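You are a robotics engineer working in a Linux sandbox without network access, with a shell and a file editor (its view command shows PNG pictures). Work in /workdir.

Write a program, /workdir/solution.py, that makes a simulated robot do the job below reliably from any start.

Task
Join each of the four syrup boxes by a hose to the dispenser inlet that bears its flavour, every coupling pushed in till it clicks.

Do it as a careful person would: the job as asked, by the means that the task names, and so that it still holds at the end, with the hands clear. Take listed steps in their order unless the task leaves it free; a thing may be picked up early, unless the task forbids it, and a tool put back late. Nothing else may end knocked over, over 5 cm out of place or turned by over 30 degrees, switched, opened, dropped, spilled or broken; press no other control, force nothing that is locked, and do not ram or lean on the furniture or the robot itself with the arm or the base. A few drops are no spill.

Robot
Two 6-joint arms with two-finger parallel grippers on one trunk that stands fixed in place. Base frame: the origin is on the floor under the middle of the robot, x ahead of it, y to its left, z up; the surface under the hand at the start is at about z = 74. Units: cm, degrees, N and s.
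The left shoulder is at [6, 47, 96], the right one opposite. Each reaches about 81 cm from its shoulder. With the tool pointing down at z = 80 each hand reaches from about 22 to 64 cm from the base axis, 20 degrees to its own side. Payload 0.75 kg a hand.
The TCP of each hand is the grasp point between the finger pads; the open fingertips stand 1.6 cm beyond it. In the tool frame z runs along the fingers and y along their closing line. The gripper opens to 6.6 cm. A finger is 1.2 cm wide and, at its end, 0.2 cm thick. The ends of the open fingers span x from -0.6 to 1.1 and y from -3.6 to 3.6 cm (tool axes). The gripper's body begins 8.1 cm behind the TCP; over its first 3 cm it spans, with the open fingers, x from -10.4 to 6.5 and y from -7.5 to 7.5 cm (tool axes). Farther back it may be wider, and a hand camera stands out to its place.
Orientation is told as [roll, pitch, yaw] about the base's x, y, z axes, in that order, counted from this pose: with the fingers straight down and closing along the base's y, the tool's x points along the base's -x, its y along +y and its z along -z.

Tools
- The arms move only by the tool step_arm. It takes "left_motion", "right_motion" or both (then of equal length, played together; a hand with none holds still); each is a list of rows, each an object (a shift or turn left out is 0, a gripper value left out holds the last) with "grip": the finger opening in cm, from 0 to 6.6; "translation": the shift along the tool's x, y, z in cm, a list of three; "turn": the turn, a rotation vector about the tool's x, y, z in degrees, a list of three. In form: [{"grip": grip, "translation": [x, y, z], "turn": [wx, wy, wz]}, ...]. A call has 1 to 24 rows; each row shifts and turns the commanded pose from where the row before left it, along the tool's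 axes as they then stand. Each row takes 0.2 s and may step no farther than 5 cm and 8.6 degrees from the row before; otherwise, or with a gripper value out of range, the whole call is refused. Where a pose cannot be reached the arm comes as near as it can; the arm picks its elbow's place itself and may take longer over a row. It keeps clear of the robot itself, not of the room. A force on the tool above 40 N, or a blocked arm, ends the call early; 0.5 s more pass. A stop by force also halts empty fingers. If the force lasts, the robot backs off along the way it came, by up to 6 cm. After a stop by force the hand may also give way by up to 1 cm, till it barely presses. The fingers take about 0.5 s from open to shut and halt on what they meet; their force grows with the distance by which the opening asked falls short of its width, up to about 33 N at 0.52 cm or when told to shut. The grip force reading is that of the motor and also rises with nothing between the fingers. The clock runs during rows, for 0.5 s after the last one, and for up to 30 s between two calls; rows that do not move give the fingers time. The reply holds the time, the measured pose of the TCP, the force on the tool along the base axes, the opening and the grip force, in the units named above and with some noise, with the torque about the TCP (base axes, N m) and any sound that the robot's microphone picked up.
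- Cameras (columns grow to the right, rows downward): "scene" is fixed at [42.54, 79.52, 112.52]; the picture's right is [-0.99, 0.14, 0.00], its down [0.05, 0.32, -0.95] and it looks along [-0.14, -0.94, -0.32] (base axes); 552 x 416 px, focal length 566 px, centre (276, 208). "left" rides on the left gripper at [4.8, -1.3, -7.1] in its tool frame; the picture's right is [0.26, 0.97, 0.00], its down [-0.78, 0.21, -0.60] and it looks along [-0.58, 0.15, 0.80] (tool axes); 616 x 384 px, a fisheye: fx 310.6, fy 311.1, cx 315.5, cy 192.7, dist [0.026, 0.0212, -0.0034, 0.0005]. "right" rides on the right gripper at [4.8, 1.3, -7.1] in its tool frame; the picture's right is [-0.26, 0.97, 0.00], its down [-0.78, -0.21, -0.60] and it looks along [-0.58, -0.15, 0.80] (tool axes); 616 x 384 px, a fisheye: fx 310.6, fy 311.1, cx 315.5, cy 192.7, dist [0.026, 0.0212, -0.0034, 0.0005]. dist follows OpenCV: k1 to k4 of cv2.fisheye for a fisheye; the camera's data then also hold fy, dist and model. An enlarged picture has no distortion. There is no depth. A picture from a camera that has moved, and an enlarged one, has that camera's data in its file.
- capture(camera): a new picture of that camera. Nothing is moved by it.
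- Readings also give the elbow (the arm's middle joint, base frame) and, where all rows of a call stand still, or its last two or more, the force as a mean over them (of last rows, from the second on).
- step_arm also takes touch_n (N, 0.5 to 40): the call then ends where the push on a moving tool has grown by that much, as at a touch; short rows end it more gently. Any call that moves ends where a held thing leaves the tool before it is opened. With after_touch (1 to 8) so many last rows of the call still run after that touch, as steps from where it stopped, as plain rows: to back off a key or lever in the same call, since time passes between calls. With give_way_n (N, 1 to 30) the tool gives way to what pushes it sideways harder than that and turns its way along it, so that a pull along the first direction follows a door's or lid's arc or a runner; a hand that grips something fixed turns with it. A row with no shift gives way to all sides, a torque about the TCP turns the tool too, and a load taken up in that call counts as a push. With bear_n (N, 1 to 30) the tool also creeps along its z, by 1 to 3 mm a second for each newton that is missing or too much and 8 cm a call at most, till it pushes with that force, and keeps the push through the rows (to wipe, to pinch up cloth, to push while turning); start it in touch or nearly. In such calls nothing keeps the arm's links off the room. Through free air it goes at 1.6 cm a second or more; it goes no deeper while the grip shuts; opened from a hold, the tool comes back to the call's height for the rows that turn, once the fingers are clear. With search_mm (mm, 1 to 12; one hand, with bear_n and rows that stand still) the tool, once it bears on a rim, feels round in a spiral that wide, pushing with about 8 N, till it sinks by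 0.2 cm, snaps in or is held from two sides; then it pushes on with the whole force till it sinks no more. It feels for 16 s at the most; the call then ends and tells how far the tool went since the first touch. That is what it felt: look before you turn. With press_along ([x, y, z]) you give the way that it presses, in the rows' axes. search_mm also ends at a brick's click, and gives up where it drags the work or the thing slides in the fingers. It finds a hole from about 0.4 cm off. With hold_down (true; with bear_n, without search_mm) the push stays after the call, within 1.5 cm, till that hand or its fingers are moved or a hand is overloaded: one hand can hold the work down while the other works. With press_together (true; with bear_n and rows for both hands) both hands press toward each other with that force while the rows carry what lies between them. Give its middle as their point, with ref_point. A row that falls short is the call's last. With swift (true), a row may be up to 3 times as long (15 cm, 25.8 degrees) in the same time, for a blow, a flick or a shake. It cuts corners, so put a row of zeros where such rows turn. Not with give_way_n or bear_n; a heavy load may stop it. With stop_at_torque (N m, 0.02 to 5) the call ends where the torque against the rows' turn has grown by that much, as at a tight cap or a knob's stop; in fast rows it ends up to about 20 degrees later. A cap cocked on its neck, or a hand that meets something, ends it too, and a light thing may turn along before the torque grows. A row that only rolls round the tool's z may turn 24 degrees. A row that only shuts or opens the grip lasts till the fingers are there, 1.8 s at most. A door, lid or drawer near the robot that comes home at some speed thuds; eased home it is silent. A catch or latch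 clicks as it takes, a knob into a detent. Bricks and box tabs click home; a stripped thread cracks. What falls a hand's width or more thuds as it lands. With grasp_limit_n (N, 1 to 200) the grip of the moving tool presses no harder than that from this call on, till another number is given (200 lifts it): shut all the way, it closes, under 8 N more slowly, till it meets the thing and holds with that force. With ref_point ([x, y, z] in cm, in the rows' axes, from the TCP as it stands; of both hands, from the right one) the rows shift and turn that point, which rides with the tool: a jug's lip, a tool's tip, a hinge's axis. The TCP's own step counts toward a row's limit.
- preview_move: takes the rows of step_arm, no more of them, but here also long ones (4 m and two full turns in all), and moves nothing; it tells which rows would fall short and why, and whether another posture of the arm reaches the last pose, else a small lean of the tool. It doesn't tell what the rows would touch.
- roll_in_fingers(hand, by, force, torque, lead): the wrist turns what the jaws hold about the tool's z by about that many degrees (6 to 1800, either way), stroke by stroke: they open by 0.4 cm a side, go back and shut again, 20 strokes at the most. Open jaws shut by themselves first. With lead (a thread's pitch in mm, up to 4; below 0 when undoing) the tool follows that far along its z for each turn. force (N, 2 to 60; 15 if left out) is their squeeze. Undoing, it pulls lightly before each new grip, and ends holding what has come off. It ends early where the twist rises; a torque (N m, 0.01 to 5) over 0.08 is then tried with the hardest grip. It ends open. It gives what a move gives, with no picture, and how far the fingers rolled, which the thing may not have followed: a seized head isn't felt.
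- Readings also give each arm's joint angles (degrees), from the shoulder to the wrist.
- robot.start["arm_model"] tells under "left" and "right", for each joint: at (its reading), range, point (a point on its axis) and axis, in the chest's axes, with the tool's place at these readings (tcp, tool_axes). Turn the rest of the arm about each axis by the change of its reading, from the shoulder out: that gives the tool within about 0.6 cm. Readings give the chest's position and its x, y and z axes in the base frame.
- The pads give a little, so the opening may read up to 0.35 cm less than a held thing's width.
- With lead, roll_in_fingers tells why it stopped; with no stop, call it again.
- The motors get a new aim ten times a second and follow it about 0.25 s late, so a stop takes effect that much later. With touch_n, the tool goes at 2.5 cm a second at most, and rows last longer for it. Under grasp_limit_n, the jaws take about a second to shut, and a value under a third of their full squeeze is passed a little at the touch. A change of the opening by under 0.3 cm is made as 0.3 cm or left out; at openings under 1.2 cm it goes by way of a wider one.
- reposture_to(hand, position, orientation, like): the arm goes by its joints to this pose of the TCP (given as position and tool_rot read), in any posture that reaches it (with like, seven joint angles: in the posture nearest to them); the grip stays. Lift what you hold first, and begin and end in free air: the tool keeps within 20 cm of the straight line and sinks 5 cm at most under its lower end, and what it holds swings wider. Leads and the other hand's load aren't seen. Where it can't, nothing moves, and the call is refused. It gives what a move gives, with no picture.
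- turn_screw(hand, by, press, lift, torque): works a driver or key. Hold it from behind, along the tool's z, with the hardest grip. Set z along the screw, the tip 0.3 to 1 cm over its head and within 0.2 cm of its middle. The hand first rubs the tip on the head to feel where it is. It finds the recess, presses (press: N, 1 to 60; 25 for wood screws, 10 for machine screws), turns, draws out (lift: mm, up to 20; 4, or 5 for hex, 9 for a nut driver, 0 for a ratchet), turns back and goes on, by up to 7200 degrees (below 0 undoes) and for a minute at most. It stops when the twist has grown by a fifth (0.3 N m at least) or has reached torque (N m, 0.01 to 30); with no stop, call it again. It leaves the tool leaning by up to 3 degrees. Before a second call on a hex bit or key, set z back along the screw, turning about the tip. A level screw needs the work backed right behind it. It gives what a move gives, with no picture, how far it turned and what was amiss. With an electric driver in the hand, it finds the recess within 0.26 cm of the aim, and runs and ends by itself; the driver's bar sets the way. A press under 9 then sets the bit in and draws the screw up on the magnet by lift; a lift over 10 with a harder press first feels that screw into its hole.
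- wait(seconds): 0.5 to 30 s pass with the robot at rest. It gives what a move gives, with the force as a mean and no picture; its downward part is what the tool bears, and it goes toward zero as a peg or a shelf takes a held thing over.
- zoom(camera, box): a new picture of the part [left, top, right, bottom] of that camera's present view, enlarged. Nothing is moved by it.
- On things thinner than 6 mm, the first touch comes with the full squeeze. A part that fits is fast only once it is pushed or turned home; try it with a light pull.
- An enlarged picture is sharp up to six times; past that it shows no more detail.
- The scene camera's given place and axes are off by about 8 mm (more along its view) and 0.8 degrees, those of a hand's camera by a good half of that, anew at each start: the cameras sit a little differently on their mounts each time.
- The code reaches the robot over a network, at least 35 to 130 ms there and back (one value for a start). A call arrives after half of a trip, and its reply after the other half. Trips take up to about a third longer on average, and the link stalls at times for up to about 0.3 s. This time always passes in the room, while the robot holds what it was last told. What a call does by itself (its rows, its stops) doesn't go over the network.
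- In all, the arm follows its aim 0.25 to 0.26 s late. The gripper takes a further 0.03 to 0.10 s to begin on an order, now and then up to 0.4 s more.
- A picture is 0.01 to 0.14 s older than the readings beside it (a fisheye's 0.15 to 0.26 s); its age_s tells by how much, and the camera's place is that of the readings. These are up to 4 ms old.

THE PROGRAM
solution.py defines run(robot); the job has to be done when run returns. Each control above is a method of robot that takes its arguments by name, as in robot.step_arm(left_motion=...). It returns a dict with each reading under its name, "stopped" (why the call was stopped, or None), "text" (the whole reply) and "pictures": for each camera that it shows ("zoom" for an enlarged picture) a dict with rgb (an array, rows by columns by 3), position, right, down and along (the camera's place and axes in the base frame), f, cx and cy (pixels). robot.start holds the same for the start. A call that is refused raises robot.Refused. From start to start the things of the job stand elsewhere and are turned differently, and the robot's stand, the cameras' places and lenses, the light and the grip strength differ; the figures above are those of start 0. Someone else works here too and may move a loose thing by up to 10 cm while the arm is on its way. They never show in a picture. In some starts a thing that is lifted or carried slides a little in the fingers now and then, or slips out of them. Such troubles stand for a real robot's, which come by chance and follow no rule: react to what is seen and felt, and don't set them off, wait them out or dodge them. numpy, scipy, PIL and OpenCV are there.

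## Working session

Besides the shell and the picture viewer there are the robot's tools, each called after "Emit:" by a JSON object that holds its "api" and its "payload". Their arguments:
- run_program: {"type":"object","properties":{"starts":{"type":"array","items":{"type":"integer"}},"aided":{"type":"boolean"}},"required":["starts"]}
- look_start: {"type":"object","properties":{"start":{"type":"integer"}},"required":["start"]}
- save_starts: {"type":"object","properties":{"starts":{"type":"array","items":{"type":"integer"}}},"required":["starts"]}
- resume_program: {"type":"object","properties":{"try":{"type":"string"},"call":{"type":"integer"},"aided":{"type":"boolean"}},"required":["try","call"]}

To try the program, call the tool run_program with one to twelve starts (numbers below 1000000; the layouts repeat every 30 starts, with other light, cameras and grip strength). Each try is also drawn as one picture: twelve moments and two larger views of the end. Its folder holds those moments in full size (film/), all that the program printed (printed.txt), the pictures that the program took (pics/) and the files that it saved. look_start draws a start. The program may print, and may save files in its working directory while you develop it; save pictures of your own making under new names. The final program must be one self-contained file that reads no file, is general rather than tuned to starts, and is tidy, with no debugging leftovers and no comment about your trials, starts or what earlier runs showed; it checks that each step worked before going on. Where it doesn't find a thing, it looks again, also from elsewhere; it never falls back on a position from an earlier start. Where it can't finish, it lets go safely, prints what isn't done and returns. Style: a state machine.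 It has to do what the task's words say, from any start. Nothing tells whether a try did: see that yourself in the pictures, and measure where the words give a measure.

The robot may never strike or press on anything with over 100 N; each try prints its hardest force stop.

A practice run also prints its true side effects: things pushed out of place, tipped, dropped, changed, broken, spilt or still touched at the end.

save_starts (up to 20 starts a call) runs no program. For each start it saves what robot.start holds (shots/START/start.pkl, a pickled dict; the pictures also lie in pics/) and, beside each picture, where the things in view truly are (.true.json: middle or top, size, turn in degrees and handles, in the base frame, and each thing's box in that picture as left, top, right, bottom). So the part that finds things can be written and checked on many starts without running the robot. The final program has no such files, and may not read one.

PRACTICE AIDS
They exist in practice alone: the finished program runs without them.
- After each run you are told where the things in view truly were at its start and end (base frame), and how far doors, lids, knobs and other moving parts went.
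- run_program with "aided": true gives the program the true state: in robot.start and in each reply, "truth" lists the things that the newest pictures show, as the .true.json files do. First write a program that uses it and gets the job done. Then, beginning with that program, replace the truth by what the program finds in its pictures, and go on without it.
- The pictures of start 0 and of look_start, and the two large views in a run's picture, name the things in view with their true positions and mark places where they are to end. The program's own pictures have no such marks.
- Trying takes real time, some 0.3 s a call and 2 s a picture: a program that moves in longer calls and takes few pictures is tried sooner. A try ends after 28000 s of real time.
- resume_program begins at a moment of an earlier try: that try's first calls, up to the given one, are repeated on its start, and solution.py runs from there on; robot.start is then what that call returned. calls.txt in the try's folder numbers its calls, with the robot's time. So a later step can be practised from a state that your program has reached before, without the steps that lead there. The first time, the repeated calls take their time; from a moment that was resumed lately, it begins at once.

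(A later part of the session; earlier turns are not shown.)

```bash
cd /workdir; wc -l dev/parts/*; cat dev/parts/e_plan*
```

```text
   130 dev/parts/a_head.py
   271 dev/parts/b_vision.py
   172 dev/parts/c_arm.py
   318 dev/parts/d_map.py
   562 dev/parts/e_plan.py
   333 dev/parts/f_hand.py
   398 dev/parts/g_job.py
  2184 total

# ------------------------------------------------------------------ the survey of one side of the table

def plugged_in(socket):
    """The coupling that sits home in a socket."""
    return Line(socket.at(STEM_LENGTH), -socket.axis)


def middle_of_inlets(sockets):
    return np.mean([line.origin for (_, kind), line in sockets.items() if kind == 'inlet'], 0)


def look_over(arm, middle, attempt):
    """Pictures of the arm's side of the table, all from one spot; each attempt has another."""
    x, y, z = [(31, 19, 109), (34, 24, 108), (28, 15, 107), (28, 24, 110)][attempt % 4]
    spot, pictures = np.array([x, middle + y * arm.side, z]), []
    for pitch in np.radians([-31, -17, -3, 11, 25]):
        axes = turn(-pitch * Y) @ hand_axes(heading(np.radians(-15 * arm.side)), 0)
        arm.travel(Pose(spot - axes @ arm.camera, axes), grip=6.6)
        if arm.camera_fit < 0.92:
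            arm.calibrate_camera()
        pictures.append(arm.picture())
    join_views(pictures)
    return pictures


def socket_map(pictures):
    middle = pictures[0].eye[1]
    return Map(pictures, (35, middle - 46), (72, middle + 46), SOCKET_HEIGHT)


class Survey:
    """The sockets and hoses on one side of the table, from pictures that are turned by a `correction` first."""

    def __init__(self, side, pictures, correction, sockets, plugged):
        self.side, self.pictures, self.sockets, self.keys = side, pictures, sockets, set(plugged)
        self.correction = np.eye(3)
        self.read(correction)

    def read(self, correction):
        self.correction = correction @ self.correction
        for picture in self.pictures:
            picture.axes = picture.axes @ correction.T
        self.sockets, self.seen = track_sockets(socket_map(self.pictures), self.sockets)
        self.dispenser = middle_of_inlets(self.sockets)
        middle = self.dispenser + [-15, 18 * self.side, 0]
        self.map = HoseMap(self.pictures, middle - [27, 42, 0], middle + [27, 42, 0])
        self.edge, self.traced = self.table_edge(), {}
        self.plugged = {key: plugged_in(self.sockets[key]) for key in self.keys}
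        self.obstacles = Obstacles(self.sockets, self.plugged)
        self.map.mark_taken([self.half_from(key) for key in self.keys if self.is_joined(key[0]) and self.in_view(key)])
        self.loose = [coupling for coupling in self.map.couplings(0.42) if self.is_loose(coupling)]
        self.plain = [(coupling, self.certainty(coupling)) for coupling in self.own() if self.certainty(coupling) > 0]

    def amend(self, surveyed, found):
        """Turns the pictures so that a point lies where the hand has found it."""
        self.read(turn_between(unit(surveyed - self.map.eye), unit(np.r_[found[:2], surveyed[2]] - self.map.eye)))

    def is_joined(self, flavour):
        return {(flavour, 'box'), (flavour, 'inlet')} <= self.keys

    def in_view(self, key):
        return abs(self.sockets[key].origin - self.map.eye)[1] < 32

    def half_from(self, key):
        """The half of a joined hose that leaves this socket. The two halves form a V."""
        ends = np.array([self.plugged[key[0], kind].at(COUPLING_LENGTH) for kind in ('box', 'inlet')])
        bend = ends.mean(0) - np.sqrt(max(0, HOSE_LENGTH ** 2 - np.linalg.norm(ends[0] - ends[1]) ** 2)) / 2 * X
        fronts = self.map.trace(self.plugged[key], HOSE_LENGTH // 2 + 1)
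        return path_through(fronts, np.argmin(fronts[-1].costs + 0.05 * ((fronts[-1].points - bend) ** 2 @ LEVEL)))

    def table_edge(self):
        """How far ahead of the robot the table begins."""
        colour = self.map.log - self.map.log[..., 1:2] * [1, 0.85, 1]
        table = np.median(colour[np.abs(self.map.points[..., 0] - self.dispenser[0] + 12) < 8], 0)
        share = (np.linalg.norm(colour - table, axis=2) < 0.15).mean(0)
        return self.map.points[0, np.argmax(share > 0.35), 0]

    def is_loose(self, coupling, beside=None):
        """Whether something that looks like a coupling lies on the table and is none of the plugged ones.

        It may lie right under the plugged one that is named `beside`.
        """
        middle = coupling.at(COUPLING.middle)
        for other in self.plugged.values():
            along, aside, _ = axes_along(other.axis) @ (middle - self.map.image_of(other.at(COUPLING.middle)))
            in_line = abs(along) < 5 and abs(aside) < 2 and abs(coupling.axis @ other.axis) > 0.8
            if other is not beside and (in_line or np.hypot(along, aside) < 1.5):
                return False
        if self.certainty(coupling) == 0 and (middle[0] < self.edge + 1.5 or self.map.share(self.map.taken, coupling) > 0.6):
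            return False
        return self.edge - 2 < middle[0] < self.dispenser[0] + 4

    def empty_sockets(self):
        """The sockets that should hold a coupling but plainly do not."""
        def bare(coupling):
            cells = self.map.image_of(coupling.at(COUPLING.middle)) + grid([-0.5, 0, 0.5], np.arange(-2, 2.1, 0.5), [0])[None]
            return self.map.value(self.map.white + ~self.map.clear, cells).max() < 0.15
        return {key for key in self.seen & self.keys
                if abs(self.sockets[key].origin - self.map.eye)[1] < 24 and bare(self.plugged[key])}

    def certainty(self, coupling):
        """From 0 for what may as well be a crossing of hoses, to 1 for what surely is a coupling."""
        return np.clip((self.map.score(coupling) - 0.6) / 0.3, 0, 1)

    def own(self, hint=None):
        """The likeliest loose couplings that belong to this side, which those do that are near the hint."""
        alone = all(self.is_joined(flavour) for flavour in FLAVOURS if self.outward(self.sockets[flavour, 'box'].origin) < 0)
        return [coupling for coupling in self.loose if self.outward(coupling.at(8)) > 0
                or (alone and self.certainty(coupling) > 0.3) or (hint and distance(hint.place, coupling) < 7)][:12]

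    def hoses_from(self, coupling):
        key = coupling.origin.tobytes()
        if key not in self.traced:
            # A loose hose springs into a narrow U, with its ends side by side.
            loose = coupling.origin[2] < SOCKET_HEIGHT - 1
            self.traced[key] = [hose.dearer(loose * np.clip(0.6 * (distance(coupling, hose.end) - 7), 0, 3))
                                for hose in self.map.follow(coupling, self.edge)
                                if self.is_loose(hose.end, coupling) or hose.hangs(self.edge) or hose.path[-1, 0] < self.edge]
        return list(self.traced[key])

    def exposure(self, places):
        """How far places lie within the strip where a coupling may slip off the table or out of the hands' reach."""
        return np.maximum(0, max(self.edge + 6, Arm.TRUNK_FRONT + 11) - places[..., 0])

    def bed(self, hose):
        """Where a loose hose is to wait for the outer box: outside the plugged ones, and far enough ahead to stay on the table.

        The line leads from between its ends toward its bend.
        """
        ends = np.array([self.edge + 18, self.dispenser[1] + 31 * self.side, 0])
        return Line(ends, unit(self.side * Y + np.clip(hose.path[:, 0].mean() - ends[0], -4, 2) / 26 * X))

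    def is_parked(self, hose):
        """Whether a loose hose lies well enough in its bed."""
        return bool(self.outward(hose.path).min() > 26 and hose.path[:, 0].mean() > self.edge + 11)

    def are_tangled(self, spare, hose):
        """Whether taking the hose may draw a spare one along, and toward the table's edge."""
        crossings = self.map.crossings(hose.path, spare.path)
        note('  pair', self.is_parked(spare), crossings)
        return any(lower or not self.is_parked(spare) for _, _, lower in crossings)

    def is_slipping(self, hose):
        """Whether so much of a loose hose hangs over the edge that it will not stay."""
        return hose.cost < UNTRACED and np.sum(hose.path[:, 0] > self.edge) < 0.7 * HOSE_LENGTH

    def seclusion(self, hose):
        """How far a loose hose lies toward the place for parking."""
        return np.mean(hose.path[:, 0] - self.edge + 0.7 * self.outward(hose.path))

    def outward(self, points):
        """How far points lie out from the middle of the dispenser, toward this side."""
        return self.side * (points[..., 1] - self.dispenser[1])

    def unlikeness(self, coupling):
        return UNLIKENESS * (1 - self.map.score(coupling))

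    def first_ends(self, spare_hose):
        """The loose hoses whose ends may go to a box, the best first.

        Of two hoses the rear one goes first, since the other would sweep it off the table. A hose is best taken by the end
        from which it will curve toward the inlets without a loop, unless that leaves its other end near the table's edge.
        """
        ends = []
        rearmost = min([self.seclusion(rear) for _, rear, _ in self.loose_pairs()[:1]] * spare_hose, default=0)
        for coupling in self.own():
            stub = untraced(coupling)
            hose = min(self.hoses_from(coupling) + [stub._replace(path=stub.path[::-1])], key=lambda hose: hose.cost)
            steps = np.diff(hose.path, axis=0)
            curve = self.side * np.cross(steps[:-1], steps[1:])[:, 2].sum()
            cost = (1 - 0.7 * self.certainty(coupling)) * (hose.cost + self.unlikeness(coupling)) + 2 * np.clip(1 - curve, 0, 2)
            near, far = coupling.at(COUPLING.middle), hose.end.at(COUPLING.middle)
            cost += min(2 * self.exposure(far - 6 * X), 20) * (far[0] < near[0])
            cost += spare_hose * 1.2 * max(0, self.seclusion(hose) - rearmost)
            cost -= 25 * self.is_slipping(hose) * self.certainty(coupling)
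            ends.append(Hose(hose.end, hose.path[::-1], coupling, cost))
        return best_for_each_end(ends)[:4]

    def left_over(self, *used):
        """What it costs to leave the other plain couplings of this side unaccounted for."""
        return 12 * sum(certainty for coupling, certainty in self.plain
                        if not any(same_coupling(coupling, end) for end in used))

    def second_hoses(self, hose, key=None):
        """The ways that another hose may run besides this one: from the socket with this key, or loose."""
        starts = [(self.plugged[key], 0)] if key else [(coupling, self.unlikeness(coupling)) for coupling in self.own()]
        return [way.dearer(cost + 0.5 * (cdist(way.path, hose.path).min(1) < 0.6).sum()
                           + self.left_over(hose.start, hose.end, way.start, way.end))
                for coupling, cost in starts for way in self.hoses_from(coupling)
                if not (same_coupling(way.start, hose.end) or same_coupling(way.end, hose.end))]

    def loose_pairs(self):
        """The ways that two loose hoses may run, the likeliest first: their cost, the rear hose and the front one."""
        pairs = [(hose.cost + self.unlikeness(hose.start) + other.cost, *sorted((hose, other), key=self.seclusion))
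                 for coupling in self.own() for hose in self.hoses_from(coupling) for other in self.second_hoses(hose)]
        return sorted(pairs, key=lambda pair: pair[0])

    def far_ends(self, key, hint, others):
        """The ways that the hose may run that is plugged in here, the likeliest first.

        A way costs what it costs by itself, plus the best account of the couplings that are then left over.
        `others` has an entry for a second hose with a free end: the key of its socket, or None if it is loose.
        """
        ends = []
        for hose in self.hoses_from(self.plugged[key]) + [untraced(end).dearer(self.unlikeness(end)) for end in self.own(hint)]:
            accounts = [way.cost for other in others for way in self.second_hoses(hose, other)]
            hose = hose.dearer(min(accounts + [UNTRACED * len(others) + self.left_over(hose.end)]))
            hose = hose._replace(end=next((coupling for coupling in self.loose if same_coupling(coupling, hose.end)), hose.end))
            ends.append(hose.dearer(-hint.weight * np.exp(-(distance(hint.place, hose.end) / 6) ** 2) if hint else 0))
        return best_for_each_end(ends)


def best_for_each_end(hoses):
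    hoses = sorted(hoses, key=lambda hose: hose.cost)
    return [hose for i, hose in enumerate(hoses) if not any(same_coupling(hose.end, other.end) for other in hoses[:i])]


class Hint(NamedTuple):
    """Where the free end of a hose was last known to lie, and how much that counts."""
    place: Line
    weight: float


def distance(a, b):
    """How far two couplings lie apart."""
    return np.linalg.norm((a.at(COUPLING.middle) - b.at(COUPLING.middle))[:2])


# ------------------------------------------------------------------ room for the hand

def hand_points(opening):
    """Points all over the hand and between its fingers, in the tool's axes."""
    fingers = [(x, side * (opening / 2 + y), z) for share in np.linspace(0, 1, 9) for side in (1, 0, -1)
               for x, y, z in [(-0.2 - 2.1 * share, 0.2 + 2.8 * share, 1.67 - 7.2 * share),
                               (0.8 + 1.9 * share, 0.2 + 2.8 * share, 1.67 - 7.2 * share)]]
    return np.concatenate([fingers, HAND_BODY])


class Obstacles:
    """The boxes, the dispenser, the sockets and the plugged hoses' ends, as upright blocks along the sockets' axes."""
    # From, to (along the axis), half the width, and the height of the top above the table.
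    SPOUT, PLUG = (0, SOCKET_LENGTH, 1.4, 5.7), (STEM_LENGTH - COUPLING_LENGTH - 5, 0, 0.9, 5.1)
    BODIES = {'box': [(SOCKET_LENGTH, 24, 5.5, 11.5)], 'inlet': [(SOCKET_LENGTH, 24, 4, 8.5), (7, 24, 4, 30)]}

    def __init__(self, sockets, plugged):
        blocks = [(key, size) for key in sockets
                  for size in [self.SPOUT] + self.BODIES[key[1]] + [self.PLUG] * (key in plugged)]
        self.spouts = [key if size is self.SPOUT else None for key, size in blocks]
        self.first, self.last, self.half_width, self.top = np.array([size for _, size in blocks]).T
        self.frames = np.array([axes_along(sockets[key].axis)[:2] for key, _ in blocks])
        self.origins = np.array([sockets[key].origin for key, _ in blocks])

    def clearance(self, points, but=None):
        """The least distance of the points from the blocks; the spout `but` does not count."""
        along, aside = np.einsum('pbk,bik->ipb', points[:, None] - self.origins, self.frames)
        beyond = np.array([np.maximum(self.first - along, along - self.last), np.abs(aside) - self.half_width,
                           points[:, 2:] - TABLE - self.top])
        distances = np.linalg.norm(np.maximum(beyond, 0), axis=0) + np.minimum(beyond.max(0), 0)
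        return distances[:, [but is None or key != but for key in self.spouts]].min()

    def hand_clearance(self, pose, opening, but=None):
< truncated lines 272-308 >
...ite, np.array(zones)).mean(1).sum() * (3 if self.on_hose else 0.5 if self.opening < 2.3 else 1)

    def awkwardness(self):
        if self.on_hose:
            return ((self.tilt - 5) / 13) ** 2 + (self.roll / 8) ** 2 + 3.4 - self.opening
        return (2 * abs(self.place - 3.3) ** 0.5 + abs(self.tilt - 25) / 15 + (self.roll / 11) ** 2
                + 2.5 * (3.4 - self.opening) + 2 * self.backward)


def all_grasps(**choices):
    return [Grasp(**dict(zip(choices, values))) for values in itertools.product(*choices.values())]


TILTS, ROLLS, OPENINGS = (25, 35), (0, 10, -10, 18, -18), (3.4, 2.7, 2.2)
PLUGGING_GRASPS = all_grasps(place=(3.3, 2.9, 3.9), tilt=TILTS, roll=ROLLS, opening=OPENINGS)
SHIFTING_GRASPS = all_grasps(place=(3.3, 2.2, 4.1), tilt=(25, 0), roll=ROLLS, opening=OPENINGS, backward=(False, True))
SHIFTING_GRASPS += all_grasps(tilt=(25, 0), roll=(27, -27), opening=(2.5,))
PIVOTING_GRASPS = [grasp for grasp in SHIFTING_GRASPS if grasp.place > 3 and not grasp.backward]
TUGGING_GRASPS = all_grasps(place=(3.1,), tilt=(0, 20, -15, -28), roll=ROLLS[:3], opening=(3, 2.2), backward=(False, True),
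                            on_hose=(True,))
# How far the hand twists either way while it presses a coupling home.
TWIST = 8


def backed_off(pose, distance):
    return pose.shifted(pose.axes @ [0.2 * distance, 0, -distance])


def best_grasp(arm, survey, coupling, grasps, failures):
    """The cost and the best of these grasps, or None; those like one that has failed here cost more."""
    failed = [grasp for place, grasp in failures if distance(place, coupling) < 3]
    costs = [grasp.awkwardness() + 10 * grasp.clutter(survey.map, coupling)
             + sum(3 + 2 * (grasp.place == other.place) + 2 * (grasp.opening == other.opening) for other in failed)
             for grasp in grasps]
    best = None
    for cost, grasp in sorted(zip(costs, grasps)):
        if best and cost > best[0]:
            break
        pose = grasp.pose(coupling)
        poses = [pose, backed_off(pose, 5), backed_off(pose, 5).raised_to(CARRY_HEIGHT)]
        if all(arm.reaches(each, spare=1.5) for each in poses):
            clearance = min(survey.obstacles.hand_clearance(each, grasp.opening) for each in poses)
            cost += 2 * max(0, 2 - clearance) ** 2
            if clearance > 0.4 and (best is None or cost < best[0]):
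                best = cost, grasp
    return best


def tilt_of(held):
    """By how many degrees the hand leans back when the coupling that it holds is level."""
    return np.degrees(np.arctan2(-held.axis[2], held.axis[0]))


def plugging_pose(held, socket, gap, roll):
    """The pose that puts the tip of a coupling, held as given, `gap` before a socket."""
    axes = hand_axes(socket.axis, tilt_of(held), roll)
    axes = turn_between(axes @ -held.axis, socket.axis) @ axes
    return Pose(socket.at(-gap) - axes @ held.origin, axes)


def plugging_roll(arm, survey, key, socket, held, spare):
    """The cost and the best roll of the hand for plugging, or None. `socket` is where the arm will find the socket."""
    options = []
    for roll in np.arange(-20, 36, 2.5) * -arm.side:
        twists = [plugging_pose(held, socket, -STEM_LENGTH - 0.4, roll + twist) for twist in (TWIST, -TWIST)]
        if all(arm.reaches(pose, spare) for pose in twists + [plugging_pose(held, socket, 5, roll)]):
            surveyed = [plugging_pose(held, survey.sockets[key], -STEM_LENGTH, roll + twist) for twist in (TWIST, -TWIST)]
            clearance = min(survey.obstacles.hand_clearance(pose, 2.2, but=key) for pose in surveyed)
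            stretch = max(map(arm.stretch, twists))
            cost = (roll / 18) ** 2 + 2 * max(0, 1.5 - clearance) ** 2 + 0.1 * max(0, stretch + 4 - arm.REACH) ** 2
            options += [(cost, roll)] * int(clearance > 0.3 * spare - 0.3)
    return min(options, default=None)


def nominal_hold(tilt):
    coupling = Line(np.zeros(3), -X)
    return coupling.to_tool(Grasp(tilt=tilt).pose(coupling))


def is_ready(taker, place):
    """Whether a hand can take a coupling that lies here in the way that plugging calls for."""
    return any(taker.reaches(pose, spare=1.5) and taker.reaches(backed_off(pose, 5).raised_to(CARRY_HEIGHT), spare=1.5)
               for pose in (Grasp(roll=roll).pose(place) for roll in ROLLS[:3]))


def resting_places(survey, taker, spare, before, anchor):
    """Where a coupling may be laid down, the best first and with the cost of each: in the open, away from where it
    lay `before`, and where `taker` reaches it with some to `spare`.

    A hose that is let go takes the shape of a V. Its ends point away from the V's bend, which should stay on the table.
    `anchor` is the coupling at the far end of the hose, if that is plugged in.
    """
    leg = 0.48 * HOSE_LENGTH
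    rears = grid(np.arange(survey.edge + 5, survey.dispenser[0] - 10, 1.2),
                 survey.dispenser[1] + survey.side * np.arange(-18, 50, 1.2), [TABLE + 0.9])
    start = (before if anchor is None else anchor).at(COUPLING_LENGTH) * LEVEL + (TABLE + 0.9) * UP
    bends = start + leg * unit((before if anchor is None else anchor).axis * LEVEL)
    for _ in range(30):
        bends = bends if anchor is None else start + leg * unit(bends - start)
        bends = rears + leg * unit(bends - rears)
    # A loop in the bend turns the free end farther from the plugged one.
    loop = 0 if anchor is None else 0.25 * np.clip((rears - start)[:, 1:2] / 10, -1, 1)
    axes = unit(bends - rears + loop * np.cross(UP, bends - rears))
    middles = rears - (COUPLING_LENGTH - COUPLING.middle) * axes
    costs = 1.2 * survey.map.crowding(middles, axes) + 0.3 * np.maximum(0, survey.edge - bends[:, 0]) ** 2
    costs += 0.05 * np.abs(np.linalg.norm((middles - before.at(COUPLING.middle)) * LEVEL, axis=1) - 8)
    costs += 2 * survey.exposure(middles - X) + 0.15 * survey.exposure(middles - 8 * X)
    if anchor is not None:
        costs += np.maximum(0, np.linalg.norm(rears - start, axis=1) - 1.6 * leg) ** 2
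    # A coupling that is let go swings a little; the hand may lean toward its shoulder.
    swings = [axes @ turn(swing * UP) for swing in np.radians([-14, 14])]
    leans = [Grasp(roll=roll).pose(lying(0 * X, X)).to_base(taker.wrist) - TABLE * UP for roll in (15, -15)]
    wrists = [[middles + along * swung + aside * np.cross(UP, swung) + above * UP for along, aside, above in leans]
              for swung in swings]
    stretches = np.linalg.norm(wrists - taker.shoulder, axis=3).min(1).max(0)
    costs += 0.3 * np.maximum(0, stretches + spare - taker.REACH) ** 2 + 3
    for i in np.argsort(costs)[:250]:
        costs[i] -= 1.5 * sum(is_ready(taker, lying(middles[i] + axes[i], swung[i])) for swung in swings)
    return [(costs[i], lying(middles[i], axes[i])) for i in np.argsort(costs)]


def can_lay(arm, survey, pose):
    return (arm.stretch(pose) < arm.REACH
            and all(arm.reaches(each, spare=1) for each in (pose, pose.raised_to(CARRY_HEIGHT + 2)))
            and survey.obstacles.hand_clearance(pose, 3.4) > 2.5)


def can_take_again(survey, place):
    return survey.obstacles.hand_clearance(Grasp().pose(place), 3.4) > 2.5


def best_laying(arm, survey, grasp, places):
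    """The best of these places where the arm can lay down a coupling that it holds so, and the hand's pose there."""
    for _, place in places:
        for roll in ROLLS if can_take_again(survey, place) else ():
            pose = grasp._replace(roll=roll, opening=2.7).pose(place)
            if can_lay(arm, survey, pose):
                note('  rest', _, place, roll)
                return place, pose
    raise Setback('there is no place to lay the coupling down')


class Tug(NamedTuple):
    """A pull on a stretch of hose, which is `tethered` if it is plugged in, along a `way` of poses.

    The `hint` tells where that should bring a coupling that is sought.
    """
    cost: float
    arm: Arm
    stretch: Line
    grasp: Grasp
    way: list
    tethered: bool = False
    hint: Hint = None


def holds_on(path, indices, arm, survey, failures):
    """Yields where along a path, on which stretch, with which grasp and at what cost the arm can take hold of a hose."""
    for i, backward in itertools.product(indices, (False, True)):
        stretch, area = lying(path[i], unit(path[i - 2] - path[i + 2])), survey.map
        if path[i, 0] > survey.edge and area.share(area.white, stretch) > 0.5 and area.share(area.taken, stretch) < 0.2:
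            grasps = [grasp for grasp in TUGGING_GRASPS if grasp.backward == backward]
            found = best_grasp(arm, survey, stretch, grasps, failures)
            if found is not None:
                yield i, stretch, found[1], found[0] + 2 * max(0, survey.edge + 2 - path[i, 0])


def is_passable(arm, survey, poses):
    """Whether the hand can go from pose to pose without touching anything or spinning round."""
    return (all(arm.reaches(pose, spare=1) for pose in poses[1:])
            and np.abs(np.diff([arm.solve(pose) for pose in poses], axis=0)).max() < 2.4
            and min(survey.obstacles.hand_clearance(pose, 1)
                    for pair in zip(poses, poses[1:]) for pose in arm.route(*pair)) > 0.4)


def fetches(hose, arm, survey, places, anchor, failures):
    """Yields ways to take a hose near its end, draw that out from under whatever hinders, and lay it at one of the places."""
    path = hose.path
    apart = [i for i in range(len(path) - 3, 20, -2) if anchor is None or cdist(path[[i]], path[:17]).min() > 1.6]
    for i, stretch, grasp, cost in holds_on(path, apart, arm, survey, failures):
        start, free = grasp.pose(stretch), len(path) - i
        behind, height = COUPLING_LENGTH - COUPLING.middle + min(free, 14), min(4 + 0.7 * free, 20)
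        drawn_back = [start.shifted(back * stretch.axis + 4 * UP) for back in (6, 2)]
        drawn_back = [pose for pose in drawn_back if arm.reaches(pose, spare=1)]
        slack = [(place_cost, place) for place_cost, place in places[::2] if anchor is None or 0.88 * i > np.linalg.norm(
            place.at(COUPLING.middle + behind) + height * UP - anchor.at(COUPLING_LENGTH))]
        for place_cost, place in slack[:100]:
            end = grasp._replace(roll=0).pose(place.shifted(behind * place.axis))
            way = drawn_back[:1] + [end.shifted(height * UP - 0.3 * behind * place.axis), end.shifted(0.5 * UP)]
            if can_lay(arm, survey, end) and can_take_again(survey, place) and is_passable(arm, survey, [start] + way):
                yield Tug(hose.cost + cost + place_cost + 0.4 * free, arm, stretch, grasp, way,
                          anchor is not None, Hint(place, 3))
                break


# Back from the plug, outward and up, as shares of the hose's length to the hand; and the hand's swing outward in degrees.
HAUL = [(0.7, 0.05, 0.4, 15), (0.25, 0.12, 0.72, 55), (-0.2, 0.15, 0.68, 90), (0, 0.55, 0.5, 90), (0.3, 0.75, 0, 70)]


def hauls(hose, arm, survey, anchor, failures):
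    """Yields ways to bring up the end of a plugged hose that hangs over the edge.

    The hand takes the hose at the edge, raises it over the plug, which drags the end onto the table, and lays it down outward.
    """
    rear, outward = anchor.at(COUPLING_LENGTH), survey.side * np.cross(anchor.axis, UP)
    for i, stretch, grasp, cost in holds_on(hose.path, range(len(hose.path) - 3, 15, -1), arm, survey, failures):
        start, way = grasp.pose(stretch), []
        for back, aside, up, swing in HAUL:
            direction = anchor.axis * np.cos(np.radians(swing)) + outward * np.sin(np.radians(swing))
            axes = hand_axes(-direction if grasp.backward else direction, grasp.tilt * (1 - swing / 90))
            way.append(Pose(rear + (i + 1) * (back * anchor.axis + aside * outward + up * UP), axes))
        if is_passable(arm, survey, [start] + way):
            yield Tug(hose.cost + cost + 2 * (len(hose.path) - i), arm, stretch, grasp, way, tethered=True)


def parking_holds(hose, other, lever, arm, survey, failures):
    """Yields the cost, the stretch and the grasp of holds on a loose hose, best so far from its bend.

    They keep away from the `other` hose, most of all from where that lies on this one and would ride along.
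    """
    path, crossings = hose.path, survey.map.crossings(hose.path, other.path) if other else []
    indices = range(7, len(path) - 7, 2) if len(path) > 0.7 * HOSE_LENGTH else []
    for i, stretch, grasp, cost in holds_on(path, indices, arm, survey, failures):
        cost += 0.4 * abs(abs(i - hose.apex) - lever) + (2 * max(0, 4 - cdist(other.path, path[[i]]).min()) if other else 0)
        for at, j, lower in crossings:
            cost += lower * (1 - abs(j - HOSE_LENGTH / 2) / 35) * (2 + 8 * np.exp(-((i - at) / 12) ** 2))
        yield cost, stretch, grasp


def parking_ways(start, hose, lifted, survey):
    """Yields the ways on which the hand may take a loose hose from this pose into its bed, the best first.

    A `lifted` hose is swung aside as it comes down, so that each of its ends lands on its own side.
    """
    bed, apex = survey.bed(hose), hose.path[hose.apex] * LEVEL
    bend, left = bed.at(0.49 * HOSE_LENGTH), axes_along(bed.axis)[1]
    laid = start.turned(turn_between(unit(apex - hose.path.mean(0) * LEVEL), bed.axis), apex).shifted(bend - apex)
    across = left * np.sign(left @ (bend - laid.position))
    for ahead, height in [(0, 34), (0, 29), (2, 32), (-2, 32), (0, 24), (4, 27), (-4, 27)]:
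        way = [start.shifted(2.5 * UP)] + [start.shifted((survey.edge + 14 - start.position[0]) * X + height * UP)] * lifted
        landing = [(22, 8, height), (17, 8, height - 8), (7, -2, 14)] if lifted else [(8, 0, 5)]
        yield way + [laid.shifted(ahead * X - back * bed.axis + aside * across + up * UP)
                     for back, aside, up in landing + [(-2, 0, 4.5), (0, 0, 0.5)]]


def best_parking(hose, other, lifted, arm, survey, failures):
    """The best tug that brings a loose hose into its bed, past an `other` one; or None."""
    # The fingers take a leg, since they would flatten the bend.
    # They take it nearer to its end if the hose is to go broadside, or the end would swing back.
    lever = 6 if lifted else 8 + 8 * unit(survey.bed(hose).at(HOSE_LENGTH / 4) - hose.path.mean(0) * LEVEL)[0] ** 2
    best = None
    for cost, stretch, grasp in sorted(parking_holds(hose, other, lever, arm, survey, failures), key=lambda hold: hold[0]):
        start = grasp.pose(stretch)
        for rank, way in enumerate(parking_ways(start, hose, lifted, survey)):
            if best and best.cost <= cost + 0.5 * rank:
                break
            if (min(pose.position[0] for pose in way[1:]) > survey.edge + 2 and can_lay(arm, survey, way[-1])
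                    and is_passable(arm, survey, [start] + way)):
                best = Tug(cost + 0.5 * rank, arm, stretch, grasp, way, tethered=False)
    return best


def cheapest(plans):
    return min(plans, key=lambda plan: plan.cost, default=None)
```

```bash
cd /workdir; cat dev/parts/d_map*
```

```text
# ------------------------------------------------------------------ a map of the hoses

def join_views(pictures):
    """Turns pictures taken from one spot so that each agrees with the one before."""
    finder, matcher = cv2.SIFT_create(contrastThreshold=0.02), cv2.BFMatcher(crossCheck=True)
    features = [finder.detectAndCompute(picture.rgb, picture.clear.astype('u1')) for picture in pictures]
    for i in range(1, len(pictures)):
        (known_points, known), (new_points, new) = features[i - 1], features[i]
        if min(len(known_points), len(new_points)) < 10:
            continue
        pairs = np.array([(known_points[match.queryIdx].pt, new_points[match.trainIdx].pt)
                          for match in matcher.match(known, new)]) + 0.5
        wanted = unit(pictures[i - 1].point(pairs[:, 0], TABLE + 2) - pictures[i].eye)
        seen = pictures[i].ray(pairs[:, 1])
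        correction, over_table = np.eye(3), wanted[:, 0] > -0.1
        for tolerance in np.radians([7, 3, 1.5, 0.7, 0.35]):
            agree = over_table & (np.linalg.norm(seen @ correction.T - wanted, axis=1) < tolerance)
            if agree.sum() >= 6:
                correction = Rotation.align_vectors(wanted[agree], seen[agree])[0].as_matrix()
        pictures[i].axes = pictures[i].axes @ correction.T


def disc(diameter):
    return cv2.getStructuringElement(cv2.MORPH_ELLIPSE, (int(diameter) | 1,) * 2)


class Map:
    """A level plane as the pictures show it, between two corners; columns run along x and rows along y."""
    CELL = 0.2

    def __init__(self, pictures, low, high, height):
        self.low, self.height = np.array(low[:2]), height
        self.size = ((np.array(high[:2]) - self.low) / self.CELL).astype(int)
        self.points = self.point(np.indices(self.size).T + 0.5)
        total, weights = 0, 1e-9
        for picture in pictures:
            pixels = picture.project(self.points)
            weight = sample(cv2.distanceTransform(picture.clear.astype('u1'), cv2.DIST_L2, 3), pixels) ** 4
            total, weights = total + weight[..., None] * sample(picture.rgb, pixels), weights + weight
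        self.clear = weights > 0.5
        nearest = ndimage.distance_transform_edt(~self.clear, return_distances=False, return_indices=True)
        self.log = np.log(total / weights[..., None] + 15).astype('f4')[tuple(nearest)]

    def point(self, cells):
        return np.concatenate([self.low + self.CELL * cells, np.full(cells[..., :1].shape, self.height)], -1)

    def value(self, image, points):
        cells = (points[..., :2] - self.low) / self.CELL
        return sample(image, cells.reshape(-1, cells.shape[-2], 2)).reshape(points.shape[:-1] + image.shape[2:])


def front_direction(area, flavour, socket):
    """The axis of a socket, from the level edges of the coloured label above it."""
    likeness = cv2.GaussianBlur(colour_likeness(area, flavour), (0, 0), 1.5)
    dy, dx = np.gradient(likeness)
    near = (np.abs(area.points - socket - [8, 0, 0]) < [5.5, 12, 1]).all(2)
    slants = np.degrees(np.arctan(dy[near] / (dx[near] + 1e-9)))
    votes, edges = np.histogram(slants, 71, (-35.5, 35.5), weights=np.hypot(dx, dy)[near] ** 2)
    return heading(np.radians(edges[ndimage.gaussian_filter1d(votes, 2).argmax()] + 0.5))


def front_spots(area):
    """The coloured spots on a map at the sockets' height that have no other, such as a label's, in front of them."""
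    spots = [(flavour, area.point(spot)) for flavour in FLAVOURS for spot in colour_spots(area, flavour, 1 / area.CELL, 0.11)]
    return [(flavour, point) for flavour, point in spots
            if not any(point[0] - other[0] > max(2, 0.6 * abs(point[1] - other[1])) for _, other in spots)]


def find_sockets(area):
    """The spouts of the boxes and the inlets that the map shows, by flavour and kind."""
    spots, sockets = front_spots(area), {}
    for flavour, point in spots:
        in_row = any(name != flavour and 3.5 < np.linalg.norm(other - point) < 7 for name, other in spots)
        sockets.setdefault((flavour, 'inlet' if in_row else 'box'), point)
    row = sorted((point for (_, kind), point in sockets.items() if kind == 'inlet'), key=lambda point: point[1])
    if len(row) < 3:
        raise Setback('the inlets are not in sight')
    for (flavour, kind), point in sockets.items():
        axis = front_direction(area, flavour, point) if kind == 'box' else unit(np.cross(row[-1] - row[0], UP))
        sockets[flavour, kind] = Line(point - SOCKET.middle * axis, axis)
    return sockets


def track_sockets(area, known):
    """The known sockets where the map shows them, and the keys of those it does show; the others shift with the rest."""
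    spots = front_spots(area)
    shifts = {key: [point - line.at(SOCKET.middle) for flavour, point in spots if flavour == key[0]]
              for key, line in known.items()}
    small = [shift for options in shifts.values() for shift in options if np.linalg.norm(shift) < 7]
    if len(small) < 2:
        raise Setback('the sockets are not in sight')
    common = np.median(small, 0)
    sockets, seen = {}, set()
    for key, line in known.items():
        # A box may have been moved aside; a spot that lies farther back is its label.
        near = [shift for shift in shifts[key] if np.linalg.norm(shift - common) < (12 if key[1] == 'box' else 2.5)
                and (shift - common)[0] < 3]
        foremost = min(near, key=lambda shift: shift[0] + 0.3 * np.linalg.norm(shift - common), default=common)
        sockets[key] = line.shifted(foremost)
        seen.update([key] if near else [])
    return sockets, seen


HOSE_LENGTH = 54
# Half the length of the bend in the middle of a hose, and what curving costs within it and outside it.
BEND_HALF, SOFT, STIFF = 7, 4, 30
# What it costs to take for a coupling something wholly unlike one, to do without seeing one, and without a traced way.
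UNLIKENESS, HANGING, UNTRACED = 14, 19, 32
# Around a coupling's middle: from, to (toward the hose), inner, outer (to either side), weight of whiteness there.
COUPLING_ZONES = [(-1.3, 1.3, -1, 0.4, 0.3), (-1.3, 1.3, 0.4, 0.8, 0.7), (-1.3, 1.3, 1.25, 1.7, -0.4),
                  (-2.9, -2.1, -1, 1.0, -0.5), (-4.4, -3.4, -1, 0.7, -0.2), (1.9, 3.2, 0.6, 1.0, -0.6), (3, 5, -1, 0.3, 0.3)]


class Hose(NamedTuple):
    """A way that a hose may run, in steps of 1 cm, from one coupling to the other."""
    start: Line
    path: np.ndarray
    end: Line
    cost: float

    @property
    def apex(self):
        """The index of the middle of its bend."""
        return np.linalg.norm(self.path - (self.path[0] + self.path[-1]) / 2, axis=1).argmax()

    def hangs(self, edge):
        """Whether the way leaves the table before the hose's end."""
        return self.path[-1, 0] < edge + 1 and len(self.path) < HOSE_LENGTH - 7

    def dearer(self, by):
        return self._replace(cost=self.cost + by)


class Front(NamedTuple):
    """The ends of the cheapest ways of one length along a hose, and which ends of the front before they go on from."""
    points: np.ndarray
    angles: np.ndarray
    costs: np.ndarray
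    parents: np.ndarray


def path_through(fronts, index):
    """The way that leads to this end of the last front."""
    path = []
    for front in fronts[::-1]:
        path.append(front.points[index])
        index = front.parents[index]
    return np.array(path[::-1])


class HoseMap(Map):
    """Where the white hoses and their couplings lie."""
    ANGLES = np.radians(np.arange(0, 360, 7.5))
    BENDS = np.radians([-30, -23, -17, -12, -7, -3, 0, 3, 7, 12, 17, 23, 30])
    BEAM = 2500

    def __init__(self, pictures, low, high):
        super().__init__(pictures, low, high, TABLE + 0.7)
        self.eye = pictures[-1].eye
        self.grey = self.log.min(2)
        grey = cv2.GaussianBlur(self.grey, (0, 0), 0.5)
        ground = cv2.morphologyEx(cv2.medianBlur(grey, 5), cv2.MORPH_CLOSE, disc(0.6 / self.CELL))
        lighter = grey - cv2.morphologyEx(ground, cv2.MORPH_OPEN, disc(4.4 / self.CELL))
        contrast = np.maximum(cv2.GaussianBlur(cv2.dilate(lighter, disc(2.6 / self.CELL)), (0, 0), 3), 0.45)
        self.white = np.clip(2 * lighter / contrast - 0.5, 0, 1) * self.clear
        xx, xy, yy = (-6 * ndimage.gaussian_filter(grey, 1.3, order=order) / contrast for order in ((0, 2), (1, 1), (2, 0)))
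        self.ridges = np.dstack([(xx + yy) / 2, (yy - xx) / 2, -xy])
        floor = np.clip((self.log[..., 0] - self.log[..., 2] - 0.15) / 0.1, 0, 1)
        self.beige = cv2.medianBlur(255 * (floor > 0.5).astype('u1'), 25) > 0
        self.room = self.CELL * ndimage.distance_transform_edt(self.clear & (self.white < 0.6)).astype('f4')
        self.taken, self.toll = 0 * self.white, 1.5 * (1 - self.white) + 0.7 * floor * self.white

    @cached_property
    def coupling_scores(self):
        return np.array([self.coupling_score(angle) for angle in self.ANGLES])

    def drawn(self, paths, width):
        """An image that is 1 along these paths."""
        cells = [((path[:, :2] - self.low) / self.CELL).astype('i4') for path in paths]
        return cv2.polylines(np.zeros_like(self.white), cells, False, 1, round(width / self.CELL))

    def mark_taken(self, paths):
        """Marks the ways of hoses that are done with, which later traces will shun."""
        self.taken = self.drawn(paths, 1.2)
        self.toll += 0.7 * self.taken

    def image_of(self, point):
        """Where a raised point shows on the map."""
        return self.eye + (point - self.eye) * (self.eye[2] - self.height) / (self.eye[2] - point[2])

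    def sector(self, angles):
        return np.round(angles / self.ANGLES[1]).astype(int) % len(self.ANGLES)

    def coupling_score(self, angle):
        """For each cell, how much it looks like the middle of a coupling whose hose leaves at this angle."""
        offsets = (np.indices((55, 55)).T - 27) * self.CELL
        along, aside = offsets @ heading(angle)[:2], np.abs(offsets @ heading(angle + np.pi / 2)[:2])
        kernel = 0
        for first, last, inner, outer, weight in COUPLING_ZONES:
            zone = np.clip(np.min([along - first, last - along, aside - inner, outer - aside], 0) / self.CELL + 0.5, 0, 1)
            kernel = kernel + weight * zone / zone.sum()
        return cv2.filter2D(self.white, -1, kernel.astype('f4')) - 0.3 - 0.4 * self.beige

    def score(self, coupling):
        """How much the map looks like this coupling."""
        sector = self.sector(np.arctan2(*coupling.axis[1::-1]))
        return self.value(self.coupling_scores[sector], coupling.at(COUPLING.middle)[None, None]).item()

    def share(self, image, stretch):
        """The mean of an image along a straight stretch of hose."""
        cells = stretch.at(COUPLING.middle) + grid(np.linspace(-2, 2, 9), [-0.3, 0, 0.3], [0]) @ axes_along(stretch.axis)
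        return self.value(image, cells[None]).mean()

    def crowding(self, middles, axes):
        """How near to other hoses couplings would lie at these places."""
        bodies = middles[:, None] + np.arange(-3, 4)[:, None] * axes[:, None]
        return (2.5 - np.minimum(self.value(self.room, bodies), 2.5)).mean(1) ** 2

    def couplings(self, least):
        """The couplings with at least this score, the clearest first."""
        best = self.coupling_scores.max(0)
        peaks = [tuple(peak) for peak in np.argwhere((best > least) & (best == cv2.dilate(best, disc(2.6 / self.CELL))))]
        return [lying(self.points[peak], heading(self.ANGLES[self.coupling_scores[(..., *peak)].argmax()]))
                for peak in sorted(peaks, key=lambda peak: -best[peak])]

    def trace(self, coupling, count):
        """A beam search along the white ridges from a coupling's rear: its front after each of so many steps of 1 cm."""
        aside, bend = grid(np.arange(-1.2, 1.3, 0.2), np.radians([-15, 0, 15])).T
        points = self.image_of(coupling.at(COUPLING_LENGTH)) + aside[:, None] * axes_along(coupling.axis)[1]
        angles, costs, fronts, tolls = np.arctan2(*coupling.axis[1::-1]) + bend, aside ** 2, [], self.toll
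        # A hose has straight legs and a bend in its middle.
        for stiffness in np.interp(np.abs(np.arange(count) - HOSE_LENGTH / 2), [BEND_HALF, BEND_HALF + 4], [SOFT, STIFF]):
            if len(fronts) == HOSE_LENGTH // 2:
                # The second leg seldom runs right along the first.
                tolls = tolls + 0.7 * self.drawn([path_through(fronts, 0)[:20]], 0.8)
            angles = angles[:, None] + self.BENDS
            ahead, left = np.cos(angles), np.sin(angles)
            ways = np.dstack([ahead, left, 0 * angles])
            points = points[:, None] + ways
            mean, cosine, sine = np.moveaxis(self.value(self.ridges, points), -1, 0)
            ridge = np.clip(0.5 * mean + 1.5 * (cosine * (ahead ** 2 - left ** 2) + sine * 2 * ahead * left), 0, 1)
            toll = (self.value(tolls, points) + self.value(tolls, points - ways / 2)) / 2
            costs = (costs[:, None] + toll + 0.8 - ridge + stiffness * self.BENDS ** 2).ravel()
            order = np.argsort(costs)[:5 * self.BEAM]
            points, angles = points.reshape(-1, 3)[order], angles.ravel()[order]
            states = np.round(points[:, :2] / 0.3) @ [1e6, 1e3] + self.sector(angles)
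            kept = np.sort(np.unique(states, return_index=True)[1])[:self.BEAM]
            points, angles, costs = points[kept], angles[kept], costs[order[kept]]
            fronts.append(Front(points, angles, costs, order[kept] // len(self.BENDS)))
        return fronts

    def follow(self, coupling, edge):
        """The likely ways of the hose that leaves this coupling; one may hang over the table's edge, one may end unseen."""
        rear = coupling.at(COUPLING_LENGTH)
        length = HOSE_LENGTH + 0.7 * (rear - self.image_of(rear)) @ coupling.axis
        fronts, arrivals, hanging, blind = self.trace(coupling, int(length) + 7), [], [], []
        for count, (points, angles, costs, _) in enumerate(fronts, 1):
            ways = np.c_[np.cos(angles), np.sin(angles), 0 * angles]
            for i in np.flatnonzero((points[:, 0] < edge + 0.5) & (ways[:, 0] < -0.15) & (count < length))[:1]:
                # A hose that drops over the edge goes out of sight there.
                ahead = self.value(self.room, (points[i] + np.outer([2, 3], ways[i]))[None]).min()
                end = lying(points[i] - (length + 3 - count) * X, X)
                hanging.append((costs[i] + HANGING + 6 * max(0, 1 - ahead), count, i, end))
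            if count > length - 7:
                middles = points + (COUPLING_LENGTH - COUPLING.middle) * ways
                columns, rows = np.clip((middles[:, :2] - self.low) / self.CELL, 0, self.size - 1).astype(int).T
                scores = self.coupling_scores[self.sector(angles + np.pi), rows, columns]
                totals = costs + UNLIKENESS * (1 - np.maximum(scores, 0)) + 0.15 * (count - length) ** 2
                arrivals += [(totals[i], count, i, lying(middles[i], -ways[i])) for i in np.flatnonzero(scores > 0.35)[:150]]
                blind += [(totals[i], count, i, lying(middles[i], -ways[i])) for i in [totals.argmin()]]
        hoses, arrivals = [], arrivals + sorted(hanging)[:1] + sorted(blind)[:1]
        for total, count, index, end in sorted(arrivals, key=lambda arrival: arrival[0]):
            if len(hoses) < 6 and not any(same_coupling(end, hose.end) for hose in hoses):
                hoses.append(Hose(coupling, path_through(fronts[:count], index), end, total))
        return hoses

    def shade(self, path, i):
        """How dark a hose gets around this point of its path, as it does where another lies on it."""
        offsets = grid([0], np.arange(-0.5, 0.51, 0.1), [0])[:, None] + grid(np.arange(-1.2, 1.21, 0.15), [0], [0])
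        return -max(self.value(self.grey, path[i] + offsets @ axes_along(axis)).min(1).max()
                    for axis in axes_near(unit(path[i + 1] - path[i - 1]), (-8, 0, 8)))

    def crossings(self, path, other):
        """The index on either path of each place where they meet, and whether the first may be the lower one there."""
        gaps = cdist(path[1:-1], other[1:-1])
        meetings = np.argwhere((gaps < 0.9) & (gaps == ndimage.minimum_filter(gaps, 7))) + 1
        return [(i, j, self.shade(path, i) > self.shade(other, j) - 0.04) for i, j in meetings]

    def offset_from(self, earlier, point, edge):
        """How far the surroundings of a point of an earlier map lie off on this one, and how alike they look."""
        reach = 5.6
        around = (np.indices(self.size + 2 * round(reach / self.CELL)).T + 0.5) - reach / self.CELL
        now, fits = cv2.GaussianBlur(self.white, (0, 0), 2), []
        table = (self.clear & (self.points[..., 0] > min(edge, point[0] - 1))).astype('f4')
        for angle in np.radians([-8, -4, 0, 4, 8]):
            points = point + (self.point(around) - point) @ turn(angle * UP)
            before = cv2.GaussianBlur(earlier.value(earlier.white, points), (0, 0), 2)
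            likeness = np.nan_to_num(cv2.matchTemplate(before, now, cv2.TM_CCOEFF_NORMED, mask=table), posinf=0)
            offsets = reach - self.CELL * np.indices(likeness.shape[::-1]).T
            likeness -= 0.004 * (offsets ** 2).sum(2)
            fits.append((likeness.max(), *offsets.reshape(-1, 2)[likeness.argmax()]))
        likeness, *offset = max(fits)
        return np.array([*offset, 0]), likeness


def lying(middle, axis):
    return Line(np.r_[middle[:2], TABLE + 0.9] - COUPLING.middle * axis, axis)


def untraced(coupling):
    """The first stretch of a coupling's hose, taken to be straight."""
    return Hose(coupling, coupling.at(COUPLING_LENGTH + np.arange(6, 0, -1)[:, None]), coupling, UNTRACED)


def same_coupling(a, b):
    along, aside, _ = axes_along(a.axis) @ (a.at(COUPLING.middle) - b.at(COUPLING.middle))
    return abs(along) < 3 and abs(aside) < 1.2 and a.axis @ b.axis > 0.7
```

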